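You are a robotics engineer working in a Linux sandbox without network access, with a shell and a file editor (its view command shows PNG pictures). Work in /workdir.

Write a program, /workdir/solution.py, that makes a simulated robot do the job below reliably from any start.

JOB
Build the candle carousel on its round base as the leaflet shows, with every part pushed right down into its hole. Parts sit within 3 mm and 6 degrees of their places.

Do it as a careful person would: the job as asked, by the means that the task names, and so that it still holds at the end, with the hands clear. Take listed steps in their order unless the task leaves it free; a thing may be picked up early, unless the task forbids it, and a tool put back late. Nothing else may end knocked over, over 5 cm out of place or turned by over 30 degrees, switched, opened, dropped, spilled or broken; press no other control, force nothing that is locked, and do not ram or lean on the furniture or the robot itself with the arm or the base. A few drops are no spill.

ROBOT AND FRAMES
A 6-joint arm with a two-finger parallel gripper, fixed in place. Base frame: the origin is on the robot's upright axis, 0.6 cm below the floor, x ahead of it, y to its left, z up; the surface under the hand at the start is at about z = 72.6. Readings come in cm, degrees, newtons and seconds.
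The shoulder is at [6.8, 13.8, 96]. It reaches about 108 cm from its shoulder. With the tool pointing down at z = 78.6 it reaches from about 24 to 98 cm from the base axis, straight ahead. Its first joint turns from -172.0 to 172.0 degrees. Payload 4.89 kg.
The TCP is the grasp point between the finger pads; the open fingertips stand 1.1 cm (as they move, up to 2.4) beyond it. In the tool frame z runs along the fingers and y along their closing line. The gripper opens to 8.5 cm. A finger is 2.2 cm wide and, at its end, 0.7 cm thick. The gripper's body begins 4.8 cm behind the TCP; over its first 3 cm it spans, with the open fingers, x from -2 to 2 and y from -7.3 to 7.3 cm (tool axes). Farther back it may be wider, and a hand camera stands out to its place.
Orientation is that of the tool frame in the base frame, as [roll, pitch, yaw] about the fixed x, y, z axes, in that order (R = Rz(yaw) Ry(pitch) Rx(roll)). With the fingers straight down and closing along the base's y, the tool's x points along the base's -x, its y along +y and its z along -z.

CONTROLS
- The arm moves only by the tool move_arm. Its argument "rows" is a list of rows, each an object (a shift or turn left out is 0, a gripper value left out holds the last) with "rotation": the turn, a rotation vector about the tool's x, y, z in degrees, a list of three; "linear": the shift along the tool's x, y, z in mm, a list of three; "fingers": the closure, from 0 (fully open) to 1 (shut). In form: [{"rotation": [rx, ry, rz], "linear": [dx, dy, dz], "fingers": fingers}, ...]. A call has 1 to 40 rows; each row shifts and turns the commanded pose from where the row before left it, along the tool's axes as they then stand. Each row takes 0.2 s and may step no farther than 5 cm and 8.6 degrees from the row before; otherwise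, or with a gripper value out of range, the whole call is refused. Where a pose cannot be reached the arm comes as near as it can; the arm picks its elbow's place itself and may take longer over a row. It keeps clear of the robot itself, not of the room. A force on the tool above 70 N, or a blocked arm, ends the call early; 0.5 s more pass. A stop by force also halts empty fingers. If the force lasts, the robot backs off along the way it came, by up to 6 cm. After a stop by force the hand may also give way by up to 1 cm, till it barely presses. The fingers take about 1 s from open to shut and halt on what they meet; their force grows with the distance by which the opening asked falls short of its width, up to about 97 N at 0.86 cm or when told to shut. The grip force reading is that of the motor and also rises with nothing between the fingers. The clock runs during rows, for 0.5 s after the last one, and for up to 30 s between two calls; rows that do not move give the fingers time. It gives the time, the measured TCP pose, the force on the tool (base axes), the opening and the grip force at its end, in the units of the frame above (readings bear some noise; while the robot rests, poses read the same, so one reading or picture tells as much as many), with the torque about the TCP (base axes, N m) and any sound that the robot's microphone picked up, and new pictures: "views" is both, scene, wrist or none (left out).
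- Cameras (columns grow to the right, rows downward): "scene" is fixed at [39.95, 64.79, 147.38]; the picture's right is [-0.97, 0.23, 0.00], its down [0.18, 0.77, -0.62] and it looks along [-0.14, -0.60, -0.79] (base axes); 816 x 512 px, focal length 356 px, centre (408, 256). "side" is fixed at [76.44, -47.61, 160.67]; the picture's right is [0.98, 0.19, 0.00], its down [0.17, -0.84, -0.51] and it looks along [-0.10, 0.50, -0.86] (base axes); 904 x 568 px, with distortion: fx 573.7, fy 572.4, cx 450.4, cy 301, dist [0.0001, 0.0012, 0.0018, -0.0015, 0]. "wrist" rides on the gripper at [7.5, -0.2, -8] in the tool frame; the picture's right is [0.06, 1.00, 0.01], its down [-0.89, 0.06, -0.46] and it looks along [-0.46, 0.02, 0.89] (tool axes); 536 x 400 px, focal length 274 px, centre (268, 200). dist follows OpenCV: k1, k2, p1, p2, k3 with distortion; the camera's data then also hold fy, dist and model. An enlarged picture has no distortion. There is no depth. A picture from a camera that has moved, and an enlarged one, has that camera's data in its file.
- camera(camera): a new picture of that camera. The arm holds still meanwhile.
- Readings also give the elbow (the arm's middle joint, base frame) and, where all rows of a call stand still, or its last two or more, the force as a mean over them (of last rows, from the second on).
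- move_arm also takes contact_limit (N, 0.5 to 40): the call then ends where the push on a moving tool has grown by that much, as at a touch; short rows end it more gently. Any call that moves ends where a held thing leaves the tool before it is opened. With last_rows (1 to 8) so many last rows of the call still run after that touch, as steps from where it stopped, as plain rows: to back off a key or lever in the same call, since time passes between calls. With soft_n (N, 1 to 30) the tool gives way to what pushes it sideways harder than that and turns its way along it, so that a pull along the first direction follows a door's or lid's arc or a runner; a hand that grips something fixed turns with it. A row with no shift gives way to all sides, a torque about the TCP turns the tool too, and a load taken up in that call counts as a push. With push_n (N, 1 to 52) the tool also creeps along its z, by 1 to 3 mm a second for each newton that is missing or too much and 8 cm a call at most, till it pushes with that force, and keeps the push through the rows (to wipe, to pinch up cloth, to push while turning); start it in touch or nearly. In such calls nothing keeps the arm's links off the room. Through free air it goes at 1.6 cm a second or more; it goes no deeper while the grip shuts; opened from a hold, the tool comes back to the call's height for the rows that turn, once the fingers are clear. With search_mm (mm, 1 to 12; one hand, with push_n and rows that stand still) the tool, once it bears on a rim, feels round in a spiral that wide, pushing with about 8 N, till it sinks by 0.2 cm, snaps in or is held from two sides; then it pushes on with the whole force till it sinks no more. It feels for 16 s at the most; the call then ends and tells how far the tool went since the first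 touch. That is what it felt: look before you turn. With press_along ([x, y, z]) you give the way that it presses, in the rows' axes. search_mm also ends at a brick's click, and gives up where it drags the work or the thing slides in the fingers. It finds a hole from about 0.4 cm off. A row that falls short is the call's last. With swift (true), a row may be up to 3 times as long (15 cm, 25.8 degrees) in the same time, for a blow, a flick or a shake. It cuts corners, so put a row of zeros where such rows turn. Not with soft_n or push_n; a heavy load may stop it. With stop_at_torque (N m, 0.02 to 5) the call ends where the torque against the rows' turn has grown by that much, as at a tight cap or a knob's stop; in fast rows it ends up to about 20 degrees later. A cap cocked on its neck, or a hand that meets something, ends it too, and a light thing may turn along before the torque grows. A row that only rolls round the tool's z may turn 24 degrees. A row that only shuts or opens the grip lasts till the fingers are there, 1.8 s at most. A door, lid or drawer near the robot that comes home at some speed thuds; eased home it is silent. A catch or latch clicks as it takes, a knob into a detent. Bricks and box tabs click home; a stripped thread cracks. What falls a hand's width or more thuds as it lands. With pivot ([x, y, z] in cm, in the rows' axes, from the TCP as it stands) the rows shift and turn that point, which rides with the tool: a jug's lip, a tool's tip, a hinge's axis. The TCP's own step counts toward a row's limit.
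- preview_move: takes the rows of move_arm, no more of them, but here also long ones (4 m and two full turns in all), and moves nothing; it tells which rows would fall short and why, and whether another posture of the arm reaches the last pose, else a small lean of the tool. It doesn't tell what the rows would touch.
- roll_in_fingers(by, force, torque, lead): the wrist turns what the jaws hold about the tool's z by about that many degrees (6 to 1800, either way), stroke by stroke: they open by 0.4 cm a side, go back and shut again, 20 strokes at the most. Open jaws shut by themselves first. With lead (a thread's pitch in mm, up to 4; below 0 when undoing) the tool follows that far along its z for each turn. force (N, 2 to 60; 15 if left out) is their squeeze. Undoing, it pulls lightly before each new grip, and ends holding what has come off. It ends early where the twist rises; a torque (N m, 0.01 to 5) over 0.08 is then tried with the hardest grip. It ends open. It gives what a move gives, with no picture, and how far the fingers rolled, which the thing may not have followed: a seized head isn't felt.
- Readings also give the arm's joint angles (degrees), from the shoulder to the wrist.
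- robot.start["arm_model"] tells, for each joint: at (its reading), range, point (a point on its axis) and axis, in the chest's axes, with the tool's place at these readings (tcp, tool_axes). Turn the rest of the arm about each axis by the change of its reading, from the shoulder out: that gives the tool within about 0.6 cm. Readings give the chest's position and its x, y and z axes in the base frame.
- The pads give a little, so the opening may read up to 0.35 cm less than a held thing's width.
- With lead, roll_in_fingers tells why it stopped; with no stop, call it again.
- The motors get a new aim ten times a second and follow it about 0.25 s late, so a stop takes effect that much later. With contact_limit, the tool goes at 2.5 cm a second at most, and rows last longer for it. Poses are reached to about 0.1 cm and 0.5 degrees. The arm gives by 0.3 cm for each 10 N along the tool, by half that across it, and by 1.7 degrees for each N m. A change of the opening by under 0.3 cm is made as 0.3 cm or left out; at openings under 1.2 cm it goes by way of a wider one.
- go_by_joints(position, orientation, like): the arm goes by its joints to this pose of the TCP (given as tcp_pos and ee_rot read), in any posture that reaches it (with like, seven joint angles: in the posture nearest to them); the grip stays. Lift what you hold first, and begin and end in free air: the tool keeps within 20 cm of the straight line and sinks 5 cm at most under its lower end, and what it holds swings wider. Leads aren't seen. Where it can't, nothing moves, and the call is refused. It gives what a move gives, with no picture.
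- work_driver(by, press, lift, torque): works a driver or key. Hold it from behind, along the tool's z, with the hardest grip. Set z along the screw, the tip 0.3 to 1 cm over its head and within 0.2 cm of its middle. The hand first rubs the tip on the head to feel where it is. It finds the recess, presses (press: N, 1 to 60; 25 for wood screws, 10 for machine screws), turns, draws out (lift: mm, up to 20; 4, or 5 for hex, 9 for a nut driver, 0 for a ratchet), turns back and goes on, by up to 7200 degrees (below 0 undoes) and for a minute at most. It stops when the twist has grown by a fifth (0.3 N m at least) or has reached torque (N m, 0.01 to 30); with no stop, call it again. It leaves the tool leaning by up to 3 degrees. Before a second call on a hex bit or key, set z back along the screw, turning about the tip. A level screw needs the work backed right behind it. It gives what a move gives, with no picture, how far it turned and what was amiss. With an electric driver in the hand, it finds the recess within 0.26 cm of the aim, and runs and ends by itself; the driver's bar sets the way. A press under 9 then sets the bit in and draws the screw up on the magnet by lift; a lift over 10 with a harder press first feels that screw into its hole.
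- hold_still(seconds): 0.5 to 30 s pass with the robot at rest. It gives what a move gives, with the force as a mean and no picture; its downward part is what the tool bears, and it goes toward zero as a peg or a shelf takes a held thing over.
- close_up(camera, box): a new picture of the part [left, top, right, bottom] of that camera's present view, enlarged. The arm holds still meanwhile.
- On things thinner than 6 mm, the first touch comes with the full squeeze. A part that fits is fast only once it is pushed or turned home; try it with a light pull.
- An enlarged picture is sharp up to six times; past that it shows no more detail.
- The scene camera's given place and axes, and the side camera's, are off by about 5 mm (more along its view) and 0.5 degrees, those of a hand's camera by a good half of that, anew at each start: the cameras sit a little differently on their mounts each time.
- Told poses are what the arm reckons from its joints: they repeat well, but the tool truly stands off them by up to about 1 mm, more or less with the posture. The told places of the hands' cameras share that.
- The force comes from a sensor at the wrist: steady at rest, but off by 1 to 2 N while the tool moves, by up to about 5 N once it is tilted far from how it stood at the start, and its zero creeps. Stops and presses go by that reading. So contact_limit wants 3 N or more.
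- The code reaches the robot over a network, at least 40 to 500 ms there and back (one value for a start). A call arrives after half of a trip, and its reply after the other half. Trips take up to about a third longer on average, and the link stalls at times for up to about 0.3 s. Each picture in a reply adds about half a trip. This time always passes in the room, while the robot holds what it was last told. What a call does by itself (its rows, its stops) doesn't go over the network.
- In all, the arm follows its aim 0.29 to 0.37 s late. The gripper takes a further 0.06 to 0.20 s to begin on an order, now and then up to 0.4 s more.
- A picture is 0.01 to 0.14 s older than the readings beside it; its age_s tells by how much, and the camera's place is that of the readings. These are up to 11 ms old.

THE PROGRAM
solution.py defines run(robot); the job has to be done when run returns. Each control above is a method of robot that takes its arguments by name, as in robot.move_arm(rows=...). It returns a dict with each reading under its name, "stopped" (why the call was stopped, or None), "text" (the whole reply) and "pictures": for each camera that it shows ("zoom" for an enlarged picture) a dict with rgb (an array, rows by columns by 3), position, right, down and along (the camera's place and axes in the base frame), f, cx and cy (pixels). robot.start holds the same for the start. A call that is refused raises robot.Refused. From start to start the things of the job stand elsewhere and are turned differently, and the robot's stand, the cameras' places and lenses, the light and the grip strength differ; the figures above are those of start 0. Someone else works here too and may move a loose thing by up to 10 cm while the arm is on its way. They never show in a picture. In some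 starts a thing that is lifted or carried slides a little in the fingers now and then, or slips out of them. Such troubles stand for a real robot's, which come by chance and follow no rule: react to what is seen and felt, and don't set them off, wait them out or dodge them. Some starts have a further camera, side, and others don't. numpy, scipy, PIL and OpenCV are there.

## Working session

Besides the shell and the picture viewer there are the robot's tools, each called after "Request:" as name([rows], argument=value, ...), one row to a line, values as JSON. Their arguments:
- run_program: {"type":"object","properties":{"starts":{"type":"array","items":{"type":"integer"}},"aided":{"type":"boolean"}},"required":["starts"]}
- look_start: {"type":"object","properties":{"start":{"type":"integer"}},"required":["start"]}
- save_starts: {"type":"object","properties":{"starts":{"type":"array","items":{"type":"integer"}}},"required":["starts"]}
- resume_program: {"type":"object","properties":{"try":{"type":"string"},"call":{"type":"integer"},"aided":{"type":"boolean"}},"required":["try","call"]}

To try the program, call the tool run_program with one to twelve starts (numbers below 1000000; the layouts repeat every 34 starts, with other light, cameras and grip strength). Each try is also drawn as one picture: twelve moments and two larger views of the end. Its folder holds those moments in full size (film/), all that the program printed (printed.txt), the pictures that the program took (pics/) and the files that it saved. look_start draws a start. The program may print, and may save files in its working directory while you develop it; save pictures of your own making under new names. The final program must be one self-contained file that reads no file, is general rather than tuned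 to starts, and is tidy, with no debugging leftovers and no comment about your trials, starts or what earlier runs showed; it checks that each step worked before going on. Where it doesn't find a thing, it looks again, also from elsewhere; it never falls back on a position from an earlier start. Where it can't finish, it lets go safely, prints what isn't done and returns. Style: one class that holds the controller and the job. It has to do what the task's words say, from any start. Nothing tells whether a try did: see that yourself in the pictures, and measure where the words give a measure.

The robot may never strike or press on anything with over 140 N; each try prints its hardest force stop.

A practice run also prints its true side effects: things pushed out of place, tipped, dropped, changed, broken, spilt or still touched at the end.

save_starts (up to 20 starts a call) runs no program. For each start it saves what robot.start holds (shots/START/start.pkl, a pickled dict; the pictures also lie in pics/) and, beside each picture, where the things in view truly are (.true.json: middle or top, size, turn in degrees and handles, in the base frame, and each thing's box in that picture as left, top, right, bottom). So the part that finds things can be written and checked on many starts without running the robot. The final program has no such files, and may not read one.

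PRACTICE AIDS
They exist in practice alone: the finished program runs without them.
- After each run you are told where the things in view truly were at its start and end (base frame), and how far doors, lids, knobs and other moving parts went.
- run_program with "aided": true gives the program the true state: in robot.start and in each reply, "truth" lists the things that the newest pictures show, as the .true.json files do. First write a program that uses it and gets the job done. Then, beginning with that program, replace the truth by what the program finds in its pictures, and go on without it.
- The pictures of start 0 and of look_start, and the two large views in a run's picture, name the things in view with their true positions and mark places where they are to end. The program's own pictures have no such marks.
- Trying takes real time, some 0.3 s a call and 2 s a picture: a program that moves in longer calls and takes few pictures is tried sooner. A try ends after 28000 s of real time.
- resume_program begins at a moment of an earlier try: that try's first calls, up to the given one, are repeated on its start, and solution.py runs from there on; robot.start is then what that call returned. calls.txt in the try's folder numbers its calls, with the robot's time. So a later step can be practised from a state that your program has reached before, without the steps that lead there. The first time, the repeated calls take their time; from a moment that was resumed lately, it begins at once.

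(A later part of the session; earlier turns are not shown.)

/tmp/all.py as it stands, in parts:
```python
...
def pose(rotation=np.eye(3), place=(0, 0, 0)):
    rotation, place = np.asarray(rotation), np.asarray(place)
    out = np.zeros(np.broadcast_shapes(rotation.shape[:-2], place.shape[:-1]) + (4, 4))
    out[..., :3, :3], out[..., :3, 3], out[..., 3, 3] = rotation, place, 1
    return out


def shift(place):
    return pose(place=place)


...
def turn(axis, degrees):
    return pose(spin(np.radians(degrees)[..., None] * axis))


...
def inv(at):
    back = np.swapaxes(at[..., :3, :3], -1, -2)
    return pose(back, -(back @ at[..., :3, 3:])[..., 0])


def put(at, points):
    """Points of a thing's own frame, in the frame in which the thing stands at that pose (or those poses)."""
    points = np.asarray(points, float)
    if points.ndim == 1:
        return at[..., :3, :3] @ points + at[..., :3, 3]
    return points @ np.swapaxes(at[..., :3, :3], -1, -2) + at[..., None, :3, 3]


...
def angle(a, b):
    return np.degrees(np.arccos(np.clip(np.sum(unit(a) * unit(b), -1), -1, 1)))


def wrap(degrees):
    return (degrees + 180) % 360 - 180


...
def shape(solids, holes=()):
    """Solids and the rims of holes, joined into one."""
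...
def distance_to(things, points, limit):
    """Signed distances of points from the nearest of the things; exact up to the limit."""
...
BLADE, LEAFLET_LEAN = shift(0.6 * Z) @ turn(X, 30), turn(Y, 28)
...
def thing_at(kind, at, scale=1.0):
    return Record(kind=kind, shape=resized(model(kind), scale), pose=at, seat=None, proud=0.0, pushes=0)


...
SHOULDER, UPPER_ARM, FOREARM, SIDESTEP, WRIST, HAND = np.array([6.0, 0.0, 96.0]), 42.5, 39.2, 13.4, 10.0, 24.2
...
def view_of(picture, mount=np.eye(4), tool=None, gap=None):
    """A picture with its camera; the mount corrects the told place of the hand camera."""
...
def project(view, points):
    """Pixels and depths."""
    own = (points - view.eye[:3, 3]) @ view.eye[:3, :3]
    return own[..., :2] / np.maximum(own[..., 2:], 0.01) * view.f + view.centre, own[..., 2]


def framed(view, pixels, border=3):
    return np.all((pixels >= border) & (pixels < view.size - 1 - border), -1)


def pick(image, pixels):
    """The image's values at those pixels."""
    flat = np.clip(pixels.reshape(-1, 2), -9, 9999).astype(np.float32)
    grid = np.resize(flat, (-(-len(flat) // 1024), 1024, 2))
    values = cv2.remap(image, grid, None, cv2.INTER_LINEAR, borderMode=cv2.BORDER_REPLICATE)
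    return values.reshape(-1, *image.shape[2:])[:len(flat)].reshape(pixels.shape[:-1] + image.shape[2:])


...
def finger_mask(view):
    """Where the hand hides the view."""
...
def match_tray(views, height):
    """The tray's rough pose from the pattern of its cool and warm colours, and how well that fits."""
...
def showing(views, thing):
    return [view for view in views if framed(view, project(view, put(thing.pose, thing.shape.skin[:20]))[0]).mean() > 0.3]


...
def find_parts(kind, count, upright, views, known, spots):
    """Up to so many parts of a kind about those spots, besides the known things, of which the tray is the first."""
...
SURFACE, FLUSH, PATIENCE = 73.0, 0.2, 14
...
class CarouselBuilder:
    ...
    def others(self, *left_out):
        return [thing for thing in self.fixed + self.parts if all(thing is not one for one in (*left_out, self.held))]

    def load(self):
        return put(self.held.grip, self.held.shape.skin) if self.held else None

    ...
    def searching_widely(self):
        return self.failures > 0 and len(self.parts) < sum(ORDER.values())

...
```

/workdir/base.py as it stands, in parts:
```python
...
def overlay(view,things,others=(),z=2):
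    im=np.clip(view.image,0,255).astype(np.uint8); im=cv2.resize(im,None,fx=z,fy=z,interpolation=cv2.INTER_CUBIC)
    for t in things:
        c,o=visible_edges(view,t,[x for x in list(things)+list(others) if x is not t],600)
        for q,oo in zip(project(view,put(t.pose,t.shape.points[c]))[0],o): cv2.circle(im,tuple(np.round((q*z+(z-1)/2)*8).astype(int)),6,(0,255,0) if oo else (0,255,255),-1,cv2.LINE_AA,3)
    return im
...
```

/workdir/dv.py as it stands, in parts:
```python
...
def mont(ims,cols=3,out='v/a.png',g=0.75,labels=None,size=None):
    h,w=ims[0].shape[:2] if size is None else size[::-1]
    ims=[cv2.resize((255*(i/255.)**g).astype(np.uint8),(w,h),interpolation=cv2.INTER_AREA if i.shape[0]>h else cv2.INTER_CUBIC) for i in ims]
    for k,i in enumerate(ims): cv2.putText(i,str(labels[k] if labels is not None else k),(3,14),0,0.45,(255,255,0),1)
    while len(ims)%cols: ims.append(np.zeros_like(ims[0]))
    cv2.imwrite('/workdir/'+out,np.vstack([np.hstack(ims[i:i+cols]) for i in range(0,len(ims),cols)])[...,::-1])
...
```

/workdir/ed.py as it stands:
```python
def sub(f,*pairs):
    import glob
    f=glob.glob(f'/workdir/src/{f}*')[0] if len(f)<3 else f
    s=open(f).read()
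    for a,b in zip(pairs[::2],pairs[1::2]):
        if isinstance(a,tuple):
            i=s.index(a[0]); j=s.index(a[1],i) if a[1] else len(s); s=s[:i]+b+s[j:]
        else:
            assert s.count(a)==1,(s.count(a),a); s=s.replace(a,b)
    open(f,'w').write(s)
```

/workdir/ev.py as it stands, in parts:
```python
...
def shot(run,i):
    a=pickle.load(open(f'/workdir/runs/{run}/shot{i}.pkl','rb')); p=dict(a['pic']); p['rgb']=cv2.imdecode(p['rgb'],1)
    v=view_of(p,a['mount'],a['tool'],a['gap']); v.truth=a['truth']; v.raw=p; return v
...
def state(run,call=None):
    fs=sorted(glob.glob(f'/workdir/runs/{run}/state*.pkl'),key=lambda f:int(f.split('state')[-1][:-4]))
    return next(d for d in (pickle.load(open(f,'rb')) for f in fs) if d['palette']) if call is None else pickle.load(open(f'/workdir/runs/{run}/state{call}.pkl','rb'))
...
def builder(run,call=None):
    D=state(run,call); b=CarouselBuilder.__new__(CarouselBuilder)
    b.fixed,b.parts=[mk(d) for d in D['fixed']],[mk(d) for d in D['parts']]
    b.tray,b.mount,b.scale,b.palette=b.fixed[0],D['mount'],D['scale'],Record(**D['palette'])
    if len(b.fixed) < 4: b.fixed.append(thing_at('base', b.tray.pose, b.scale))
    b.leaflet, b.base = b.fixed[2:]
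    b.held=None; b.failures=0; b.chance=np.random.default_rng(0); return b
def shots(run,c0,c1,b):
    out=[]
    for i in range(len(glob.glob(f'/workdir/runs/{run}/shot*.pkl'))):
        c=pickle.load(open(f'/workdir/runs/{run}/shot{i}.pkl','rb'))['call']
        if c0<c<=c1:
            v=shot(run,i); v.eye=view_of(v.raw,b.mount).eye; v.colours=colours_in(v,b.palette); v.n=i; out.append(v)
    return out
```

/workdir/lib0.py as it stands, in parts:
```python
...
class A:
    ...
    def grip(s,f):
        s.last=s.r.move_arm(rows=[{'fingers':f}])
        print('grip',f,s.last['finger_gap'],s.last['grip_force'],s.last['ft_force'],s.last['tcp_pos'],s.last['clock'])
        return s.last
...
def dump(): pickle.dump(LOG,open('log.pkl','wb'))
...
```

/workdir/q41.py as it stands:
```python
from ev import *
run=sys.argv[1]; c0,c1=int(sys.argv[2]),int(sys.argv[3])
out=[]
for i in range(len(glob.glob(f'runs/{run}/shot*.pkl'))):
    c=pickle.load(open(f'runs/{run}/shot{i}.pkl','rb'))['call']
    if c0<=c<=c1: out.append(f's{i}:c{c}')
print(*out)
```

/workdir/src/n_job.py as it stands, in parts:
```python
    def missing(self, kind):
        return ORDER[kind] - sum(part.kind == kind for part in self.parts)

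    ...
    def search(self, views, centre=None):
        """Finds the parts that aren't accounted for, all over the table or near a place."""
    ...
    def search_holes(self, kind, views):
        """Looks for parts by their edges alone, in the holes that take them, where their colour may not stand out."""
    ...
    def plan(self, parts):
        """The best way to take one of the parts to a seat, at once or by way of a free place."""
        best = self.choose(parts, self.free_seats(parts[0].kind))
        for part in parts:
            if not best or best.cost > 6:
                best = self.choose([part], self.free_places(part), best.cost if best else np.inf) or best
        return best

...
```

```bash
cd /workdir && cat > q44.py <<'E'
from ev import *
import base
run=sys.argv[1]; c0,c1=int(sys.argv[2]),int(sys.argv[3])
b=builder(run,c1); b.failures=0
views=shots(run,c0,c1,b)
find_parts.__globals__['DBG']=1
n=len(b.parts)
t=time.time();b.search(views);print('--',time.time()-t)
b.search(views,b.base.pose[:3,3]+8*Z)
for p in b.parts[n:]: print(p.kind,(inv(b.tray.pose)@p.pose)[:3].round(2))
if len(b.parts)>n: mont([overlay(v,b.parts[n:],b.others(*b.parts[n:])) for v in showing(views,b.parts[-1])[-6:]],3,size=(536,400))
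E
OMP_NUM_THREADS=1 python3 q44.py 032_start374 838 928 & OMP_NUM_THREADS=1 python3 q44.py 032_start374 698 764 > /tmp/o2; wait; cat /tmp/o2
```

```text
vane True 0.37 [19.3 44.4  0.5] [0.09 0.09 0.09 0.07 0.1  0.07] [0.3  4.96]
vane True 0.33 [18.6 43.2  0.5] [0.08 0.07 0.08 0.07 0.06 0.08] [0.33 2.55]
vane False 0.44 [19.4 45.3 -0. ] [0.09 0.1  0.1  0.09 0.09 0.09 0.12 0.13 0.11 0.11 0.1  0.11] [  0.34 142.32]
vane False 0.1 [ 2.  44.9  1.6] [0.16 0.17 0.15 0.15 0.15 0.15 0.18 0.18 0.13 0.15 0.16 0.16] [ 0.09 26.6 ]
vane False 0.43 [18.7 43.   0.7] [0.09 0.09 0.08 0.09 0.1  0.09 0.08 0.08 0.08 0.08 0.08 0.09] [ 0.4  89.91]
vane False 0.26 [31.2 20.7  9.5] [0.13 0.13 0.12 0.12 0.11 0.1  0.14 0.14 0.09 0.09 0.12 0.12] [ 0.22 49.54]
vane False 0.28 [-7.8  2.8  4.1] [0.19 0.18 0.17 0.2  0.16 0.16 0.2  0.2  0.17 0.17 0.16 0.16] [  0.18 127.01]
vane False 0.31 [-5.5 -0.5  2.4] [0.66 0.65 0.65 0.66 0.23 0.25 0.65 0.65 0.65 0.65 0.33 0.64] [ 0.26 14.77]
-- 53.23024368286133
vane [[ 0.49  0.84 -0.25 -9.01]
 [-0.86  0.5   0.01  5.03]
 [ 0.13  0.21  0.97  1.67]]
vane True 0.32 [32.6 46.5  1.9] [0.13 0.13 0.09 0.13 0.13 0.15] [0.27 4.38]
vane True 0.31 [17.5 44.5  0.8] [0.12 0.09 0.15 0.12 0.08 0.15] [ 0.28 23.96]
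vane False 0.42 [18.7 43.2  0.7] [0.14 0.13 0.14 0.16 0.15 0.14 0.13 0.14 0.13 0.14 0.14 0.14] [  0.35 112.17]
vane False 0.29 [ 2.3 44.2  1.9] [0.14 0.14 0.15 0.14 0.14 0.12 0.14 0.14 0.16 0.14 0.16 0.15] [ 0.24 63.71]
vane False 0.33 [30.5 39.7  4.3] [0.16 0.16 0.2  0.21 0.18 0.19 0.13 0.15 0.17 0.19 0.13 0.13] [  0.24 141.09]
vane False 0.4 [32.5 46.4  3.4] [0.1  0.1  0.14 0.14 0.16 0.14 0.16 0.16 0.14 0.17 0.18 0.17] [ 0.33 26.79]
vane False 0.35 [31.6 44.2  1.2] [0.14 0.11 0.08 0.14 0.1  0.11 0.1  0.1  0.09 0.1  0.09 0.09] [ 0.2  26.24]
vane False 0.23 [ 5.4 42.7  5.1] [0.18 0.18 0.14 0.11 0.21 0.2  0.2  0.2  0.14 0.14 0.2  0.2 ] [ 0.17 45.77]
vane False 0.32 [16.5 46.2  6.3] [0.14 0.13 0.15 0.14 0.13 0.15 0.1  0.14 0.11 0.12 0.13 0.13] [ 0.24 46.85]
vane False 0.29 [31.4 36.4  5.9] [0.09 0.1  0.12 0.13 0.1  0.11 0.11 0.12 0.1  0.11 0.13 0.15] [ 0.27 43.24]
-- 40.85094952583313
vane True -0.02 [3.2 2.3 2. ] [] None
vane True -0.07 [3.1 2.2 2.8] [] None
vane False -0.06 [-1.4 -0.8 20.3] [] None
vane False -0.15 [-3.1 -1.4 15.5] [] None
vane False -0.08 [-2.3  1.7 19.1] [] None
vane False -0.04 [ 1.4  1.5 10.2] [] None
vane False -0.08 [-1.4 -1.9 11.4] [] None
vane False 0.04 [ 0.8 -3.5  7. ] [] None
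vane False 0.05 [3.7 3.6 6.2] [] None
vane False 0.02 [1.1 4.  7.4] [] None
```

```bash
cd /workdir && python3 - <<'E'
from ed import sub
sub('n',('''        likely = (x < 32)''','''        for part in self.parts[known:]:'''),'''        zones = np.select([(x < 20) & (y < 38) & ((z < 11) | (np.hypot(x, y) < 11)), (x < 32) & (y < 45) & (z < 11),
                           (x > 1) & (z < 4) & (self.searching_widely() or centre is not None)], [1, 2, 3])
        spots = put(self.tray.pose, spots.T)
        behind = put(inv(self.leaflet.pose @ LEAFLET_LEAN), spots)
        zones[(behind[:, 0] > 0) & (abs(behind[:, 1]) < 22)] = 0
        if centre is not None:
            zones = 1 * ((zones > 0) & (np.linalg.norm(spots - centre, axis=1) < 16))
        kinds, known = ("turntable", "candle", "cross", "tree", "hub", "vane"), len(self.parts)
        quests = [*product((True, False), kinds), (True, "pillar"), (False, "pillar")]
        for zone, (upright, kind) in product(range(1, zones.max() + 1), quests):
            self.parts += find_parts(kind, self.missing(kind), upright, views, self.others(), spots[zones == zone])
            if zone == 1 and upright and self.missing(kind):
                self.search_holes(kind, views)
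''')
E
cat > q43.py <<'E'
from ev import *
run=sys.argv[1]; c0,c1=int(sys.argv[2]),int(sys.argv[3])
b=builder(run,c1); b.failures=1
views=shots(run,c0,c1,b)
find_parts.__globals__['DBG']=1
n=len(b.parts)
b.search(views)
for p in b.parts[n:]:
    print(p.kind,(inv(b.tray.pose)@p.pose)[:3].round(2))
    pl=b.plan([p]); print(pl and (pl.cost,pl.grip.skew,angle(pl.tool[:3,2],-Z),pl.goals.seats is None))
E
OMP_NUM_THREADS=1 python3 q43.py 032_start374 838 928; grep -l "b.search\|survey" q3*.py q40.py; head -30 q40.py
```

```text
vane True 0.2 [-5.8 -0.5  2.3] [0.65 0.22 0.26 0.2  0.65 0.18] [ 0.25 14.47]
vane True 0.2 [-4.2 -2.1  1.9] [0.26 0.22 0.23 0.19 0.14 0.15] [ 0.2 12.1]
vane False 0.28 [-7.8  2.8  4.1] [0.19 0.18 0.17 0.2  0.16 0.16 0.2  0.2  0.17 0.17 0.16 0.16] [  0.18 127.01]
vane False 0.31 [-5.5 -0.5  2.4] [0.66 0.65 0.65 0.66 0.23 0.25 0.65 0.65 0.65 0.65 0.33 0.64] [ 0.26 14.77]
vane [[ 0.49  0.84 -0.25 -9.01]
 [-0.86  0.5   0.01  5.03]
 [ 0.13  0.21  0.97  1.67]]
(np.float64(9.219303704051026), np.float64(0.0), np.float64(21.42027975319166), True)
q35.py
from ev import *
import re
for run in sys.argv[1:]:
    calls=[int(m.group(1)) for m in re.finditer(r'== candle \d call (\d+)',open(f'runs/{run}/log.txt').read())]
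    if not calls: continue
    b=builder(run,calls[0]); out=[]
    for i in range(4):
        P=b.plan([p for p in b.parts if p.kind=='candle' and p.seat is None]); G=inv(P.grip.tool)
        c=P.goals.costs+access(b.others(P.part),P.goals.poses@P.grip.tool,P.grip.width,P.goals.rise); k=c.argmin()
        out.append((int(round(np.degrees(np.arcsin(G[0,2])))),round(float(P.cost),1)))
        if P.goals.seats is None: break
        P.part.pose,P.part.seat=P.goals.poses[k],P.goals.seats[k]
    print(run,(inv(b.tray.pose)@b.fixed[2].pose)[0,3].round(1),out)
```

```bash
cd /workdir && cat > q45.py <<'E'
from ev import *
import re
for run in sys.argv[1:]:
    calls=[int(m.group(1)) for m in re.finditer(r'== turntable 0 call (\d+)',open(f'runs/{run}/log.txt').read())]
    c=next(c for c in calls if state(run,c)['palette']); c0=calls[calls.index(c)-1]
    b=builder(run,c); old=b.parts; b.parts=[]; views=shots(run,c0,c,b)[-24:]; t=time.time()
    b.search(views)
    d=[min([np.linalg.norm(put(p.pose,p.shape.middle)-put(q.pose,q.shape.middle)) for q in old if q.kind==p.kind]+[99]) for p in b.parts]
    print(run,len(old),len(b.parts),'%.2f'%max(d),b.parts[int(np.argmax(d))].kind,'%.0fs'%(time.time()-t),flush=True)
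E
export OMP_NUM_THREADS=1; python3 q45.py $(cd runs; ls -d 032_*) > /tmp/o1 & python3 q45.py 031_start2425 031_start2834 031_start3311 031_start3448 031_start784 029_start137 029_start140 029_start146 029_start51 029_start63 > /tmp/o2; wait; cat /tmp/o1 /tmp/o2
```

```text
032_start1005 20 20 0.00 pillar 33s
032_start1263 20 20 0.02 tree 43s
032_start1401 20 20 0.01 tree 35s
032_start1482 20 20 0.00 pillar 47s
032_start1810 20 20 0.00 pillar 44s
032_start2027 20 20 0.01 tree 30s
032_start2096 20 20 0.00 pillar 43s
032_start2287 20 20 1.16 pillar 30s
032_start374 20 20 0.00 vane 41s
032_start460 20 20 0.00 tree 30s
031_start2425 20 20 0.00 pillar 30s
031_start2834 20 20 0.00 pillar 25s
031_start3311 20 20 0.00 pillar 33s
031_start3448 20 20 0.00 pillar 22s
031_start784 20 20 0.00 pillar 47s
029_start137 20 20 0.00 tree 40s
029_start140 20 20 0.00 pillar 68s
029_start146 20 20 0.01 tree 46s
029_start51 20 20 0.00 pillar 64s
029_start63 20 20 0.00 pillar 51s
```

```bash
cd /workdir && head -8 runs/032_start2287/log.txt | cut -c1-200; OMP_NUM_THREADS=1 python3 q41.py 032_start2287 0 50; grep -h -E 'pull=|top=' runs/032_*/log.txt | cut -d' ' -f3- | tr '\n' ';' | cut -c1-2500; OMP_NUM_THREADS=1 python3 ev.py 032_start2287 s0 s1 s2 s3 s4 s5 s6 s7 s8 s9 s10 s11
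```

```text
== turntable 0 call 1 parts 0 real 0 cpu 0
1 c38 TROUBLE what=the tray isn't to be found
== turntable 0 call 38 parts 0 real 77 cpu 14
== turntable 0 call 138 parts 20 real 357 cpu 66
2 c143 before support=0.83 move=[-0.01 -0.02 0.00] tilt=30.02 cost=0.78 skew=0.00 grip=[-4.58 0.00 8.84] axis=[0.50 0.00 -0.87]
3 c146 shut error=[-0.10 0.05 -0.04] gap=-0.00 force=[0.08 -0.34 -0.20] squeeze=52.50
4 c148 grip slid=False support=[0.72 0.72] move=[0.02 -0.00 0.00] turn=[0.09 -0.13 -0.01]
5 c151 grip slid=False support=[0.76 0.76] move=[-0.02 -0.00 0.00] turn=[0.11 -0.08 -0.05]
s0:c5 s1:c9 s2:c12 s3:c14 s4:c17 s5:c20 s6:c23 s7:c27 s8:c30 s9:c32 s10:c35 s11:c38 s12:c42 s13:c45 s14:c48
NOTE top=0.84 down=0.17;NOTE top=0.85 down=0.01;NOTE top=0.85 down=0.04;NOTE top=0.79 down=0.09;NOTE top=0.83 down=0.01;NOTE top=1.11 down=0.06;NOTE pull=[0.11 -0.20 -2.34];NOTE top=0.93 down=0.04;NOTE top=0.92 down=0.08;NOTE top=1.14 down=0.01;NOTE top=0.88 down=-0.05;NOTE top=0.92 down=-0.00;NOTE top=0.85 down=3.25;NOTE top=0.80 down=5.79;NOTE top=0.86 down=0.05;
```

View /workdir/v/a.png

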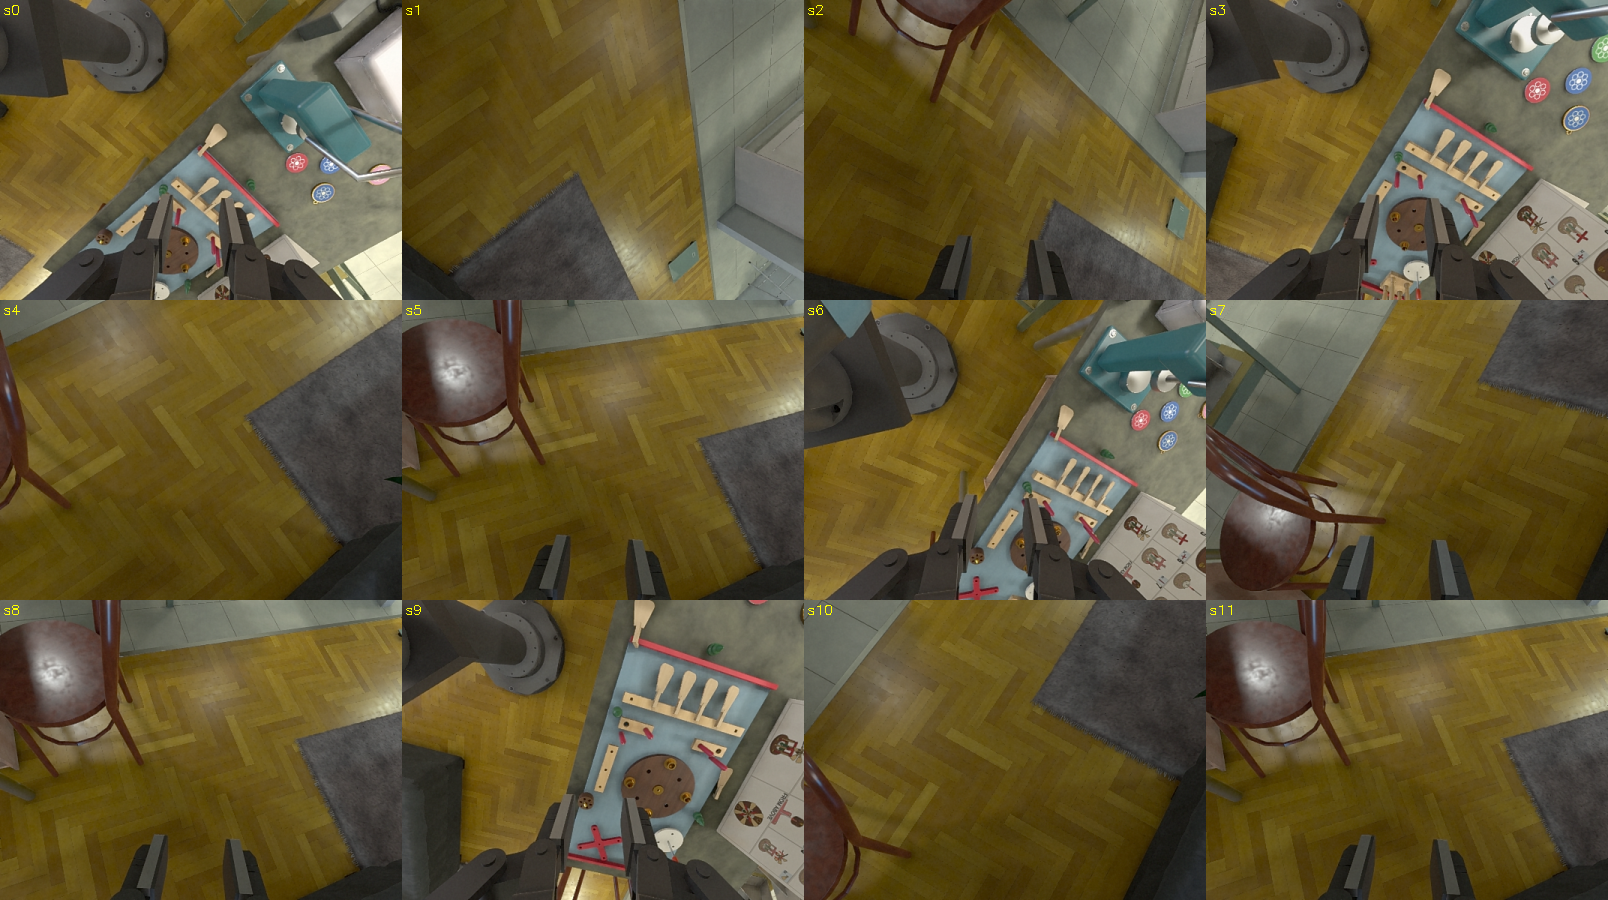

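```bash
cd /workdir && ls shots | tr '\n' ' '; ls runs/032_start2287/pics | head -5; grep -l match_tray *.py; cat src/d_vision.py
```

```text
0 1 10 11 12 13 14 15 17 18 19 2 20 21 22 23 24 25 26 27 28 29 3 30 31 32 33 34 35 36 4 5 50 6 7 8 9 000_scene.json
000_scene.png
000_side.json
000_side.png
000_wrist.json
q3.py
q32.py
q4.py
solution.py


# ---------------------------------------------------------------- pictures

def view_of(picture, mount=np.eye(4), tool=None, gap=None):
    """A picture with its camera; the mount corrects the told place of the hand camera."""
    u, _, v = np.linalg.svd(np.stack([picture[axis] for axis in ("right", "down", "along")], 1))
    image = cv2.GaussianBlur(np.asarray(picture["rgb"], np.float32), (0, 0), 0.8)
    grain = np.median(np.linalg.norm(image[::4, 2:] - image[::4, :-2], axis=2))
    return Record(image=image, grain=grain, eye=pose(u @ v, picture["position"]) @ mount, f=picture["f"],
                  centre=np.array([picture["cx"], picture["cy"]]) - 0.5, size=np.array(image.shape[1::-1]),
                  tool=tool, gap=gap, colours=None)


def project(view, points):
    """Pixels and depths."""
    own = (points - view.eye[:3, 3]) @ view.eye[:3, :3]
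    return own[..., :2] / np.maximum(own[..., 2:], 0.01) * view.f + view.centre, own[..., 2]


def framed(view, pixels, border=3):
    return np.all((pixels >= border) & (pixels < view.size - 1 - border), -1)


def pick(image, pixels):
    """The image's values at those pixels."""
    flat = np.clip(pixels.reshape(-1, 2), -9, 9999).astype(np.float32)
    grid = np.resize(flat, (-(-len(flat) // 1024), 1024, 2))
    values = cv2.remap(image, grid, None, cv2.INTER_LINEAR, borderMode=cv2.BORDER_REPLICATE)
    return values.reshape(-1, *image.shape[2:])[:len(flat)].reshape(pixels.shape[:-1] + image.shape[2:])


def past_fingers(view, points):
    """Which of the points the hand leaves in view."""
    if view.tool is None:
        return np.ones(len(points), bool)
    balls = finger_balls(round(view.gap, 1))
    centres, ways = put(view.tool, balls[:, :3]) - view.eye[:3, 3], points - view.eye[:3, 3]
    along = unit(ways) @ centres.T
    missed = (centres ** 2).sum(1) - along ** 2 > balls[:, 3] ** 2
    return np.all(missed | (along > np.linalg.norm(ways, axis=1)[:, None]) | (along < 0), 1)


def visible_edges(view, thing, others, most=260):
    """The indices of a thing's edge samples that show in the view, and which of them lie on an outline."""
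    form = thing.shape
    ways = unit(put(inv(thing.pose), view.eye[:3, 3]) - form.points)
    first, second = (np.einsum("ij,ij->i", ways, normals) for normals in (form.first, form.second))
    outline = (first * second < 0) & ((form.sort == RIDGE) | (form.sort == ROUND))
    crease = (np.minimum(first, second) > 0.12) & (form.sort <= RIDGE)
    across = np.sqrt(np.maximum(1 - np.einsum("ij,ij->i", ways, form.along) ** 2, 0))
    chosen = np.flatnonzero((outline | crease | (form.sort == RIM) & (first > 0.12)) & (across > 0.2))
    chosen = chosen[framed(view, project(view, put(thing.pose, form.points[chosen]))[0])]
    if len(chosen):
        run = np.cumsum((form.length * across)[chosen])
        chosen = chosen[np.unique(np.searchsorted(run, np.arange(0, run[-1], max(run[-1] / most, 0.08))))]
        chosen = chosen[past_fingers(view, put(thing.pose, form.points[chosen]))]
        outward = unit(form.first[chosen] + form.second[chosen] * (form.sort[chosen, None] != RIM))
        chosen = chosen[in_sight([thing, *others], put(thing.pose, form.points[chosen] + 0.05 * outward),
                                 view.eye[:3, 3])]
    return chosen, outline[chosen]


def edge_matches(view, thing, chosen, outline, reach):
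    """For each edge sample, the picture's edges across it: where they lie and how likely they are its own."""
    form = thing.shape
    pixels, depth = project(view, put(thing.pose, form.points[chosen]))
    along, outward = (project(view, put(thing.pose, form.points[chosen] + 0.01 * step[chosen]))[0] - pixels
                      for step in (form.along, form.first + form.second))
    along = unit(along)
    normal = along[:, ::-1] * [1, -1]
    normal *= np.where(np.sum(normal * outward, 1) < 0, -1, 1)[:, None]
    zoom = view.f / np.median(depth)
    half = int(np.clip(reach * zoom, 3, 45)) + 2
    steps = np.arange(-half, half + 1.0)
    lines = pixels[:, None] + normal[:, None] * steps[:, None]
    strips = pick(view.image, lines + along[:, None] * np.array([-1.5, 0, 1.5])[:, None, None, None])
    profile = strips.mean(0)
    slope = np.linalg.norm(profile[:, 2:] - profile[:, :-2], axis=2)
    askew = np.linalg.norm(strips[2] - strips[0], axis=2)[:, 2:-2] / 1.5
    before, here, after = slope[:, :-2], slope[:, 1:-1], slope[:, 2:]
    faint = (2.5 * view.grain) ** 2 + (0.02 * profile[:, 2:-2].mean(2) + 0.3) ** 2
    weight = ((here >= before) & (here > after)) * here ** 2 / (here ** 2 + 2 * askew ** 2 + faint)
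    offset = steps[2:-2] + np.clip(0.5 * (before - after) / np.minimum(before - 2 * here + after, -1e-9), -1, 1)
    if view.colours is not None:
        for colour in set(form.colour[chosen][outline]) & set(view.colours):
            rows = outline & (form.colour[chosen] == colour)
            own = pick(view.colours[colour], lines[rows]) / 255
            weight[rows] *= 0.35 + 0.45 * own[:, :-4] + 0.2 * own[:, :-4] * (1 - own[:, 4:])
    return Record(view=view, points=form.points[chosen], normal=normal, zoom=zoom, weight=weight, outline=outline,
                  found=offset + np.sum(pixels * normal, 1)[:, None])


def fit(thing, views, others, reach=0.5, slack=(3, 3, 3, 40, 40, 40), axes=np.eye(3), centre=None, calibrate=False):
    """Moves a thing till its edges lie on those in the views, and gives its support there.

    The slack says how far it may be off, along and about the given axes (cm, degrees). With calibrate, its size and
    the camera's mount are fitted too, and the result tells their changes.
    """
    start, centre = thing.pose, put(thing.pose, thing.shape.middle) if centre is None else centre
    spread = np.r_[slack[:3], np.radians(slack[3:]), np.array([0.03, 0.4, 0.4, 0.4, 0.01, 0.01, 0.01]) * calibrate]
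    state = np.zeros(13)
    moved = lambda: shift(axes @ state[:3]) @ about(centre, pose(spin(axes @ state[3:6]))) @ start
    mount = lambda: pose(spin(state[10:]), state[7:10])
    trial, sighted = Record(shape=thing.shape, pose=start), None
    for reach in [*np.geomspace(reach, 0.1, max(int(np.log2(reach / 0.1) + 1.5), 1)), 0.1]:
        trial = Record(shape=resized(thing.shape, 1 + state[6]) if calibrate else thing.shape, pose=moved())
        looks = [Record(**{**vars(view), "eye": view.eye @ mount()}) for view in views]
        if sighted is None or apart(trial.shape, trial.pose, sighted) > 0.25:
            samples, sighted = [visible_edges(look, trial, others) for look in looks], trial.pose
        matches = [(view, edge_matches(look, trial, *sample, reach))
                   for view, look, sample in zip(views, looks, samples) if len(sample[0]) > 5]
        for blur in reach * np.array([0.5, 0.45, 0.4, 0.35, 0.3, 0.25]):
            normal, pull, supports = np.eye(13), -state / np.maximum(spread, 1e-9), []
            at, seat = moved(), mount()
            for view, m in matches:
                eye = view.eye @ seat
                points = put(at, m.points * (1 + state[6]) * thing.shape.scale / trial.shape.scale)
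                own = (points - eye[:3, 3]) @ eye[:3, :3]
                flat = own[:, :2] / own[:, 2:]
                misses = m.found - np.sum((flat * view.f + view.centre) * m.normal, 1)[:, None]
                width = max(blur * m.zoom, 0.8)
                votes = m.weight * np.exp(-0.5 * (misses / width) ** 2)
                total = votes.sum(1) + 1e-9
                trust = total / (total + 0.25) * np.where(m.outline, 1, 0.6) / (6 * width ** 2)
                seen = np.c_[m.normal, -np.sum(m.normal * flat, 1)] * view.f / own[:, 2:]
                world = seen @ eye[:3, :3].T
                slopes = np.c_[world @ axes, np.cross(points - centre - axes @ state[:3], world) @ axes,
                               np.sum(world * (points - at[:3, 3]), 1), -seen, np.cross(seen, own)] * spread
                normal += slopes.T @ (slopes * trust[:, None])
                pull += slopes.T @ (trust * (votes * misses).sum(1) / total)
                near = m.weight * np.exp(-0.5 * (misses / max(0.05 * m.zoom, 1.0)) ** 2)
                supports.append(np.c_[near.max(1), np.where(m.outline, 1, 0.4)])
            state += np.linalg.solve(normal, pull) * spread
    thing.pose = moved()
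    supports = np.vstack(supports + [[0, 8]])
    return Record(support=np.average(supports[:, 0], weights=supports[:, 1]), samples=len(supports) - 1,
                  growth=1 + state[6], mount=mount())
```

Request:
save_starts(starts=[2287,374,460,784,1005,1263,1401,1482,1810,2027,2096,2425,2834,3311,3448,137,140,146,63,65])

```text
shots/2287: start.pkl, pics/000_scene.true.json, pics/000_wrist.true.json, pics/000_side.true.json
shots/374: start.pkl, pics/000_scene.true.json, pics/000_wrist.true.json, pics/000_side.true.json
shots/460: start.pkl, pics/000_scene.true.json, pics/000_wrist.true.json, pics/000_side.true.json
shots/784: start.pkl, pics/000_scene.true.json, pics/000_wrist.true.json, pics/000_side.true.json
shots/1005: start.pkl, pics/000_scene.true.json, pics/000_wrist.true.json, pics/000_side.true.json
shots/1263: start.pkl, pics/000_scene.true.json, pics/000_wrist.true.json, pics/000_side.true.json
shots/1401: start.pkl, pics/000_scene.true.json, pics/000_wrist.true.json, pics/000_side.true.json
shots/1482: start.pkl, pics/000_scene.true.json, pics/000_wrist.true.json, pics/000_side.true.json
shots/1810: start.pkl, pics/000_scene.true.json, pics/000_wrist.true.json, pics/000_side.true.json
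shots/2027: start.pkl, pics/000_scene.true.json, pics/000_wrist.true.json, pics/000_side.true.json
shots/2096: start.pkl, pics/000_scene.true.json, pics/000_wrist.true.json, pics/000_side.true.json
shots/2425: start.pkl, pics/000_scene.true.json, pics/000_wrist.true.json, pics/000_side.true.json
shots/2834: start.pkl, pics/000_scene.true.json, pics/000_wrist.true.json, pics/000_side.true.json
shots/3311: start.pkl, pics/000_scene.true.json, pics/000_wrist.true.json, pics/000_side.true.json
shots/3448: start.pkl, pics/000_scene.true.json, pics/000_wrist.true.json, pics/000_side.true.json
shots/137: start.pkl, pics/000_scene.true.json, pics/000_wrist.true.json, pics/000_side.true.json
shots/140: start.pkl, pics/000_scene.true.json, pics/000_wrist.true.json, pics/000_side.true.json
shots/146: start.pkl, pics/000_scene.true.json, pics/000_wrist.true.json, pics/000_side.true.json
shots/63: start.pkl, pics/000_scene.true.json, pics/000_wrist.true.json, pics/000_side.true.json
shots/65: start.pkl, pics/000_scene.true.json, pics/000_wrist.true.json, pics/000_side.true.json
```

```bash
cd /workdir && cat q32.py; cat > q46.py <<'E'
from ev import *
import json
def starts():
    for d in sorted(os.listdir('shots'),key=int):
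        S=pickle.load(open(f'shots/{d}/start.pkl','rb'))
        tool=pose(Rotation.from_euler("xyz", S["ee_rot"], degrees=True).as_matrix(), S["tcp_pos"])
        views=[view_of(p) for n,p in S['pictures'].items() if n!='wrist']
        runs=sorted(r for r in glob.glob(f'runs/*_start{d}') if os.path.exists(r+'/shot0.pkl') and pickle.load(open(r+'/shot0.pkl','rb'))['call']==5 and os.path.exists(r+'/state1.pkl') and not pickle.load(open(r+'/state1.pkl','rb'))['palette'])
        w=shot(runs[-1][5:],0) if runs else view_of(S['pictures']['wrist'],np.eye(4),tool,S['finger_gap'])
        yield d,tool,views+[w],bool(runs)
if __name__=='__main__':
    R={}
    for i,(d,tool,views,r) in enumerate(starts()):
        if i%2!=int(sys.argv[1]): continue
        s,at=match_tray(views,SURFACE); R[d]=at
        print(d,len(views),int(r),'%.2f'%s,at[:2,3],'%.0f'%np.degrees(np.arctan2(at[1,0],at[0,0])),'tcp',tool[:3,3].round(0),'%.0f'%np.linalg.norm(at[:2,3]-SHOULDER[:2]))
    pickle.dump(R,open(f'/tmp/tr{sys.argv[1]}.pkl','wb'))
E
export OMP_NUM_THREADS=1; python3 q46.py 0 > /tmp/o1 & python3 q46.py 1 > /tmp/o2; wait; cat /tmp/o1 /tmp/o2 | sort -n
```

```text
from ev import *
import pickle
for run in sorted(glob.glob('runs/01[68]_*')):
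    run=run[5:]; n=run.split('start')[1]
    try: S=pickle.load(open(f'shots/{n}/start.pkl','rb')); D=[d for d in (pickle.load(open(f,'rb')) for f in glob.glob(f'runs/{run}/state*.pkl')) if d['palette']][0]
    except Exception as e: print(run,e); continue
    vs=[view_of(p) for k,p in S['pictures'].items() if k!='wrist']+[shot(run,0)]
    t0=time.time(); sc,at,s0=match_tray(vs,SURFACE); T=D['fixed'][0]['pose']; close=[shot(run,1),shot(run,2)]
    t=thing_at("tray",at,s0); out=[round(time.time()-t0),s0,(at-T)[:3,3].round(1)]
    fit(t,close,[],3.5,ON_TABLE); out+=[round(fit(t,close,[],1.5,ON_TABLE,calibrate=True).support,2),(t.pose-T)[:3,3].round(1)]
    t=thing_at('tray',at); s=1
    for reach in ():
        r=fit(t,close,[],reach,ON_TABLE,calibrate=True); s*=r.growth; t=thing_at('tray',t.pose,s); out+=[round(r.support,2)]
    print(run,round(sc,2),*out,(t.pose-T)[:3,3].round(1),round(s,3),round(D['scale'],3))
0 3 0 0.26 [69.  5.] 30 tcp [ 55.  11. 108.] 63
1 3 0 0.26 [62. 13.] 36 tcp [ 29.  34. 101.] 57
2 3 0 0.22 [ 33. -16.] 42 tcp [ 40.  47. 102.] 31
3 3 1 0.22 [64. 34.] 48 tcp [60. 17. 99.] 67
4 3 0 0.31 [57. 48.] 54 tcp [ 53.  19. 107.] 70
5 3 0 0.27 [58. 52.] 54 tcp [ 55.  13. 106.] 74
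6 3 1 0.23 [72. 10.] 30 tcp [ 53.  18. 108.] 67
7 3 0 0.21 [56. 32.] 51 tcp [19. 44. 97.] 59
8 3 0 0.26 [51. 46.] 57 tcp [ 54.  25. 106.] 64
9 3 0 0.23 [86. 29.] 138 tcp [ 57.  14. 105.] 85
10 3 0 0.23 [65. 29.] 39 tcp [31. 51. 99.] 66
11 3 0 0.26 [ 97. -49.] 39 tcp [ 30.  46. 103.] 103
12 3 0 0.25 [65. 14.] 39 tcp [ 53.  19. 105.] 61
13 3 1 0.28 [58. 46.] 54 tcp [ 52.  -7. 100.] 69
14 3 0 0.23 [74. 26.] 45 tcp [ 56.  -0. 106.] 73
15 3 1 0.34 [63. 26.] 48 tcp [54. 14. 99.] 63
17 3 1 0.23 [66. 18.] 36 tcp [ 55.  -6. 100.] 63
18 3 0 0.21 [69. 22.] 135 tcp [ 49. -14. 103.] 67
19 3 0 0.29 [69. 22.] 30 tcp [ 45.  33. 105.] 67
20 3 0 0.20 [75. 20.] 39 tcp [ 34.  33. 105.] 72
21 3 0 0.23 [71. 20.] 36 tcp [ 62.   4. 107.] 68
22 3 0 0.26 [65. 31.] 48 tcp [ 56.   4. 106.] 67
23 3 0 0.26 [59. 46.] 51 tcp [ 29.  58. 102.] 70
24 3 1 0.28 [56. 36.] 57 tcp [ 55.  20. 106.] 62
25 3 0 0.27 [73. 35.] 42 tcp [ 52.  20. 104.] 76
26 3 1 0.22 [70. 17.] 33 tcp [41. 45. 97.] 66
27 3 0 0.24 [62. 21.] 36 tcp [ 33.  33. 108.] 60
28 3 1 0.28 [54. 27.] 42 tcp [ 32.  29. 102.] 55
29 3 1 0.26 [67. 22.] 33 tcp [ 46. -18. 107.] 65
30 3 0 0.32 [60. 28.] 51 tcp [ 60. -10. 100.] 61
31 3 0 0.28 [57. 35.] 51 tcp [ 54.  17. 107.] 62
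32 3 0 0.26 [73. 30.] 48 tcp [ 49.  31. 108.] 73
33 3 0 0.28 [ 63. -44.] 57 tcp [25. 56. 99.] 72
34 3 0 0.25 [69.  5.] 30 tcp [55. 20. 99.] 63
35 3 0 0.27 [63. 12.] 36 tcp [ 53. -35. 105.] 58
36 3 0 0.26 [58. 31.] 54 tcp [ 27.  54. 108.] 61
50 3 0 0.27 [56. 34.] 48 tcp [45.  2. 99.] 60
63 3 1 0.29 [67. 21.] 33 tcp [37. 23. 99.] 65
65 3 1 0.27 [59. 38.] 51 tcp [ 47.  39. 101.] 65
137 3 1 0.29 [62. 13.] 36 tcp [ 52.  20. 103.] 57
140 3 1 0.29 [57. 48.] 51 tcp [63. -3. 98.] 70
146 3 1 0.21 [66. 30.] 39 tcp [ 25.  42. 101.] 67
374 3 1 0.25 [70.  5.] 30 tcp [52. 21. 99.] 64
460 3 1 0.24 [54. 27.] 42 tcp [ 53.  17. 104.] 55
784 3 1 0.23 [58. 31.] 54 tcp [ 47. -16. 106.] 61
1005 3 1 0.24 [69. 21.] 30 tcp [ 40.  45. 102.] 66
1263 3 1 0.25 [59. 52.] 54 tcp [ 55.  12. 102.] 74
1401 3 1 0.24 [56. 34.] 51 tcp [ 47.  30. 107.] 60
1482 3 1 0.23 [76. 20.] 39 tcp [33. 34. 98.] 73
1810 3 1 0.25 [50. 47.] 57 tcp [ 63.  -1. 100.] 64
2027 3 1 0.21 [71. 20.] 36 tcp [ 39.  27. 108.] 68
2096 3 1 0.27 [65. 32.] 48 tcp [36. 42. 99.] 67
2287 3 1 0.26 [104. -52.] 48 tcp [ 17.  44. 101.] 111
2425 3 1 0.25 [63. 31.] 42 tcp [48. -1. 98.] 65
2834 3 1 0.21 [45. -1.] 6 tcp [ 50.  38. 100.] 39
3311 3 1 0.29 [59. 46.] 54 tcp [ 38.  27. 102.] 70
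3448 3 1 0.21 [75. 13.] -147 tcp [ 42.  42. 103.] 70
```

```bash
cd /workdir && cat > q47.py <<'E'
from q46 import *
def planof(views,height=73):
    grid = np.stack(np.meshgrid(np.arange(-20, 151), np.arange(-100, 101), [height], indexing="ij"), -1)[:, :, 0]
    out=[]
    for view in views:
        pixels, depth = project(view, grid)
        smooth = np.log(cv2.GaussianBlur(view.image, (0, 0), 1.5) + 8)
        seen = (framed(view, pixels) & (depth > 5) & (pick(finger_mask(view), pixels) == 0)).astype(np.float32)
        out.append((pick(smooth,pixels),seen,pick(np.log(view.image+8),pixels)))
    return out
D={}
for d,tool,views,r in starts():
    T={}
    for f in glob.glob(f'shots/{d}/pics/*.true.json'):
        j=json.load(open(f)); j=j['things'] if isinstance(j,dict) else j
        for t in j: T.setdefault(t['name'],t)
    D[d]=(planof(views),T)
pickle.dump(D,open('/tmp/plans.pkl','wb'))
print(D['0'][1].keys())
ims=[]
for d in ('2287','2834','3448','9'):
    for im,seen,_ in D[d][0]: ims.append(np.clip((np.exp(_)-8)*seen[...,None]*1.5,0,255).astype(np.uint8))
mont(ims,3,size=(402,342))
E
OMP_NUM_THREADS=1 python3 q47.py
```

```text
dict_keys(['carousel turntable', 'small turned tree', 'turned pillar', 'carousel cross', 'thin candle', 'vane hub', 'wooden vane'])
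```

View /workdir/v/a.png

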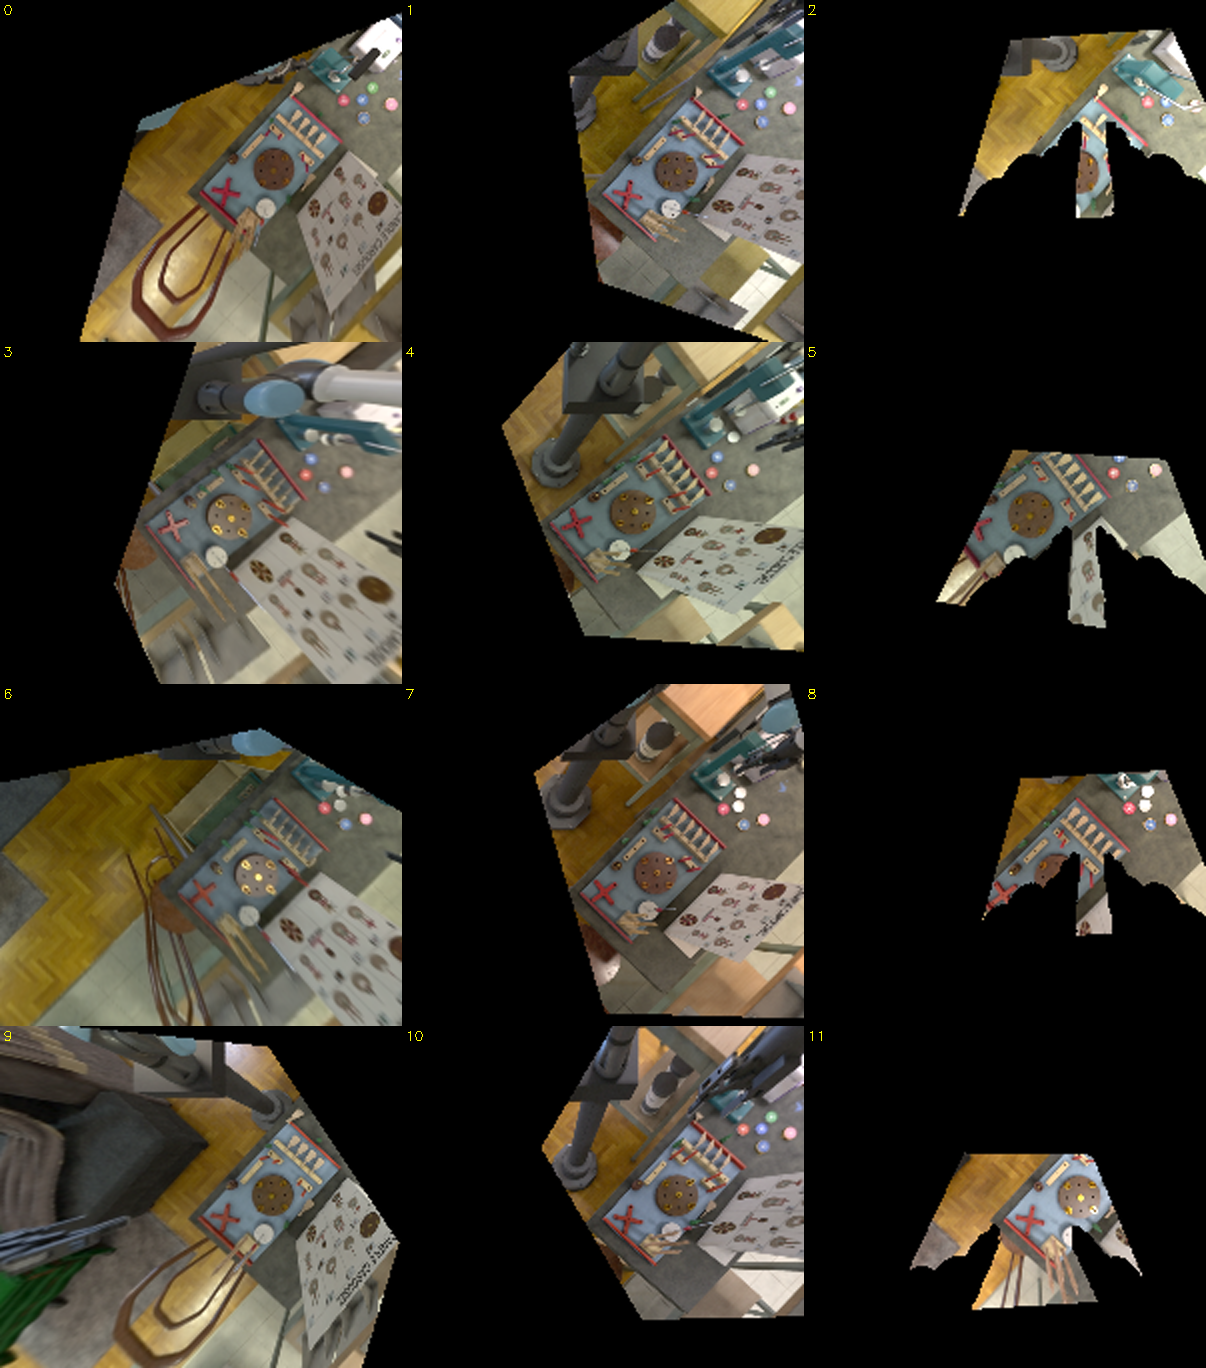

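```bash
cd /workdir && cat > q48.py <<'E'
from ev import *
D=pickle.load(open('/tmp/plans.pkl','rb'))
grid = np.stack(np.meshgrid(np.arange(-20, 151), np.arange(-100, 101), [73], indexing="ij"), -1)[:, :, 0]
cells = np.stack(np.meshgrid(np.arange(-46, 47), np.arange(-46, 47), [0.0], indexing="ij"), -1)[:, :, 0]
yaws=np.arange(0,360,3)
def raw(kind):
    fx=[thing_at(kind,np.eye(4),0.96)]; out=[]
    for yaw in yaws:
        own = put(turn(Z, -yaw), cells); outside = distance_to(fx, own - 0.4 * Z, 5.0)
        out.append((((outside < 0) & (distance_to(fx, own + 0.5 * Z, 1.0) > 0)).astype(np.float32),outside))
    return out
RAW={k:raw(k) for k in('tray','kit')}
def scores(views,kind,sig,clip,norm):
    total,count=np.zeros((2,*grid.shape[:2]),np.float32)
    for sm,seen,_ in views:
        cool=np.clip(sm[...,2]-sm[...,0],-clip,clip)*seen
        cool-=cv2.GaussianBlur(cool,(0,0),sig)/(cv2.GaussianBlur(seen,(0,0),sig)+1e-6)
        total+=np.clip(cool,-.2,.2)*seen; count+=seen
    plan=total/np.maximum(count,1); S=[]
    for blue,outside in RAW[kind]:
        p=blue-cv2.GaussianBlur(blue,(0,0),sig); p=(np.clip(p,-.3,.3)*(outside<4)).astype(np.float32)
        S.append(cv2.matchTemplate(plan,p,cv2.TM_CCORR)/np.abs(p).sum()/.2)
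    return np.array(S)
for cfg in eval(sys.argv[1]):
  for side in (1,0):
    R=[]
    for d,(views,T) in D.items():
        S=scores(views if side else [views[0],views[-1]],*cfg); k,i,j=np.unravel_index(S.argmax(),S.shape); at=shift(grid[i+46,j+46])@turn(Z,yaws[k])
        tt=put(inv(at),np.array(T['carousel turntable']['centre']))[:2]; ok=np.linalg.norm(tt-[10,-16.7])<6
        K,I,J=np.ogrid[:S.shape[0],:S.shape[1],:S.shape[2]]
        far=(np.hypot(I-i,J-j)>6)|(abs(wrap(yaws[K]-yaws[k]))>10)
        R.append((S.max(),S[far].max(),ok,int(d)))
    R=np.array(R); print(cfg,side,'bad',R[R[:,2]==0,3],'best min %.2f med %.2f; false max %.2f; margin min %.2f med %.2f'%(R[:,0].min(),np.median(R[:,0]),R[:,1].max(),(R[:,0]-R[:,1]).min(),np.median(R[:,0]-R[:,1])),flush=True)
E
export OMP_NUM_THREADS=1; python3 q48.py "[('tray',7,9,0),('kit',7,9,0),('kit',7,.4,0)]" > /tmp/o1 & python3 q48.py "[('kit',4,.4,0),('kit',2.5,.4,0),('kit',4,.25,0)]" > /tmp/o2; wait; cat /tmp/o1 /tmp/o2
```

```text
('tray', 7, 9, 0) 1 bad [   2.    9.   11.   17.   18.   33. 2287. 2834. 3448.] best min 0.20 med 0.26; false max 0.25; margin min 0.00 med 0.04
('tray', 7, 9, 0) 0 bad [  10.   11.   14.   17.   18.   33. 2287. 3448.] best min 0.22 med 0.28; false max 0.27; margin min 0.00 med 0.06
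('kit', 7, 9, 0) 1 bad [17.] best min 0.29 med 0.36; false max 0.32; margin min 0.04 med 0.09
('kit', 7, 9, 0) 0 bad [17.] best min 0.31 med 0.38; false max 0.33; margin min 0.03 med 0.11
('kit', 7, 0.4, 0) 1 bad [17.] best min 0.33 med 0.41; false max 0.31; margin min 0.07 med 0.15
('kit', 7, 0.4, 0) 0 bad [17.] best min 0.34 med 0.42; false max 0.33; margin min 0.06 med 0.16
('kit', 4, 0.4, 0) 1 bad [17.] best min 0.28 med 0.36; false max 0.23; margin min 0.10 med 0.17
('kit', 4, 0.4, 0) 0 bad [17.] best min 0.29 med 0.37; false max 0.25; margin min 0.10 med 0.18
('kit', 2.5, 0.4, 0) 1 bad [17.] best min 0.20 med 0.29; false max 0.19; margin min 0.09 med 0.14
('kit', 2.5, 0.4, 0) 0 bad [17.] best min 0.20 med 0.30; false max 0.19; margin min 0.07 med 0.15
('kit', 4, 0.25, 0) 1 bad [17.] best min 0.23 med 0.32; false max 0.20; margin min 0.09 med 0.16
('kit', 4, 0.25, 0) 0 bad [17.] best min 0.21 med 0.33; false max 0.20; margin min 0.09 med 0.16
```

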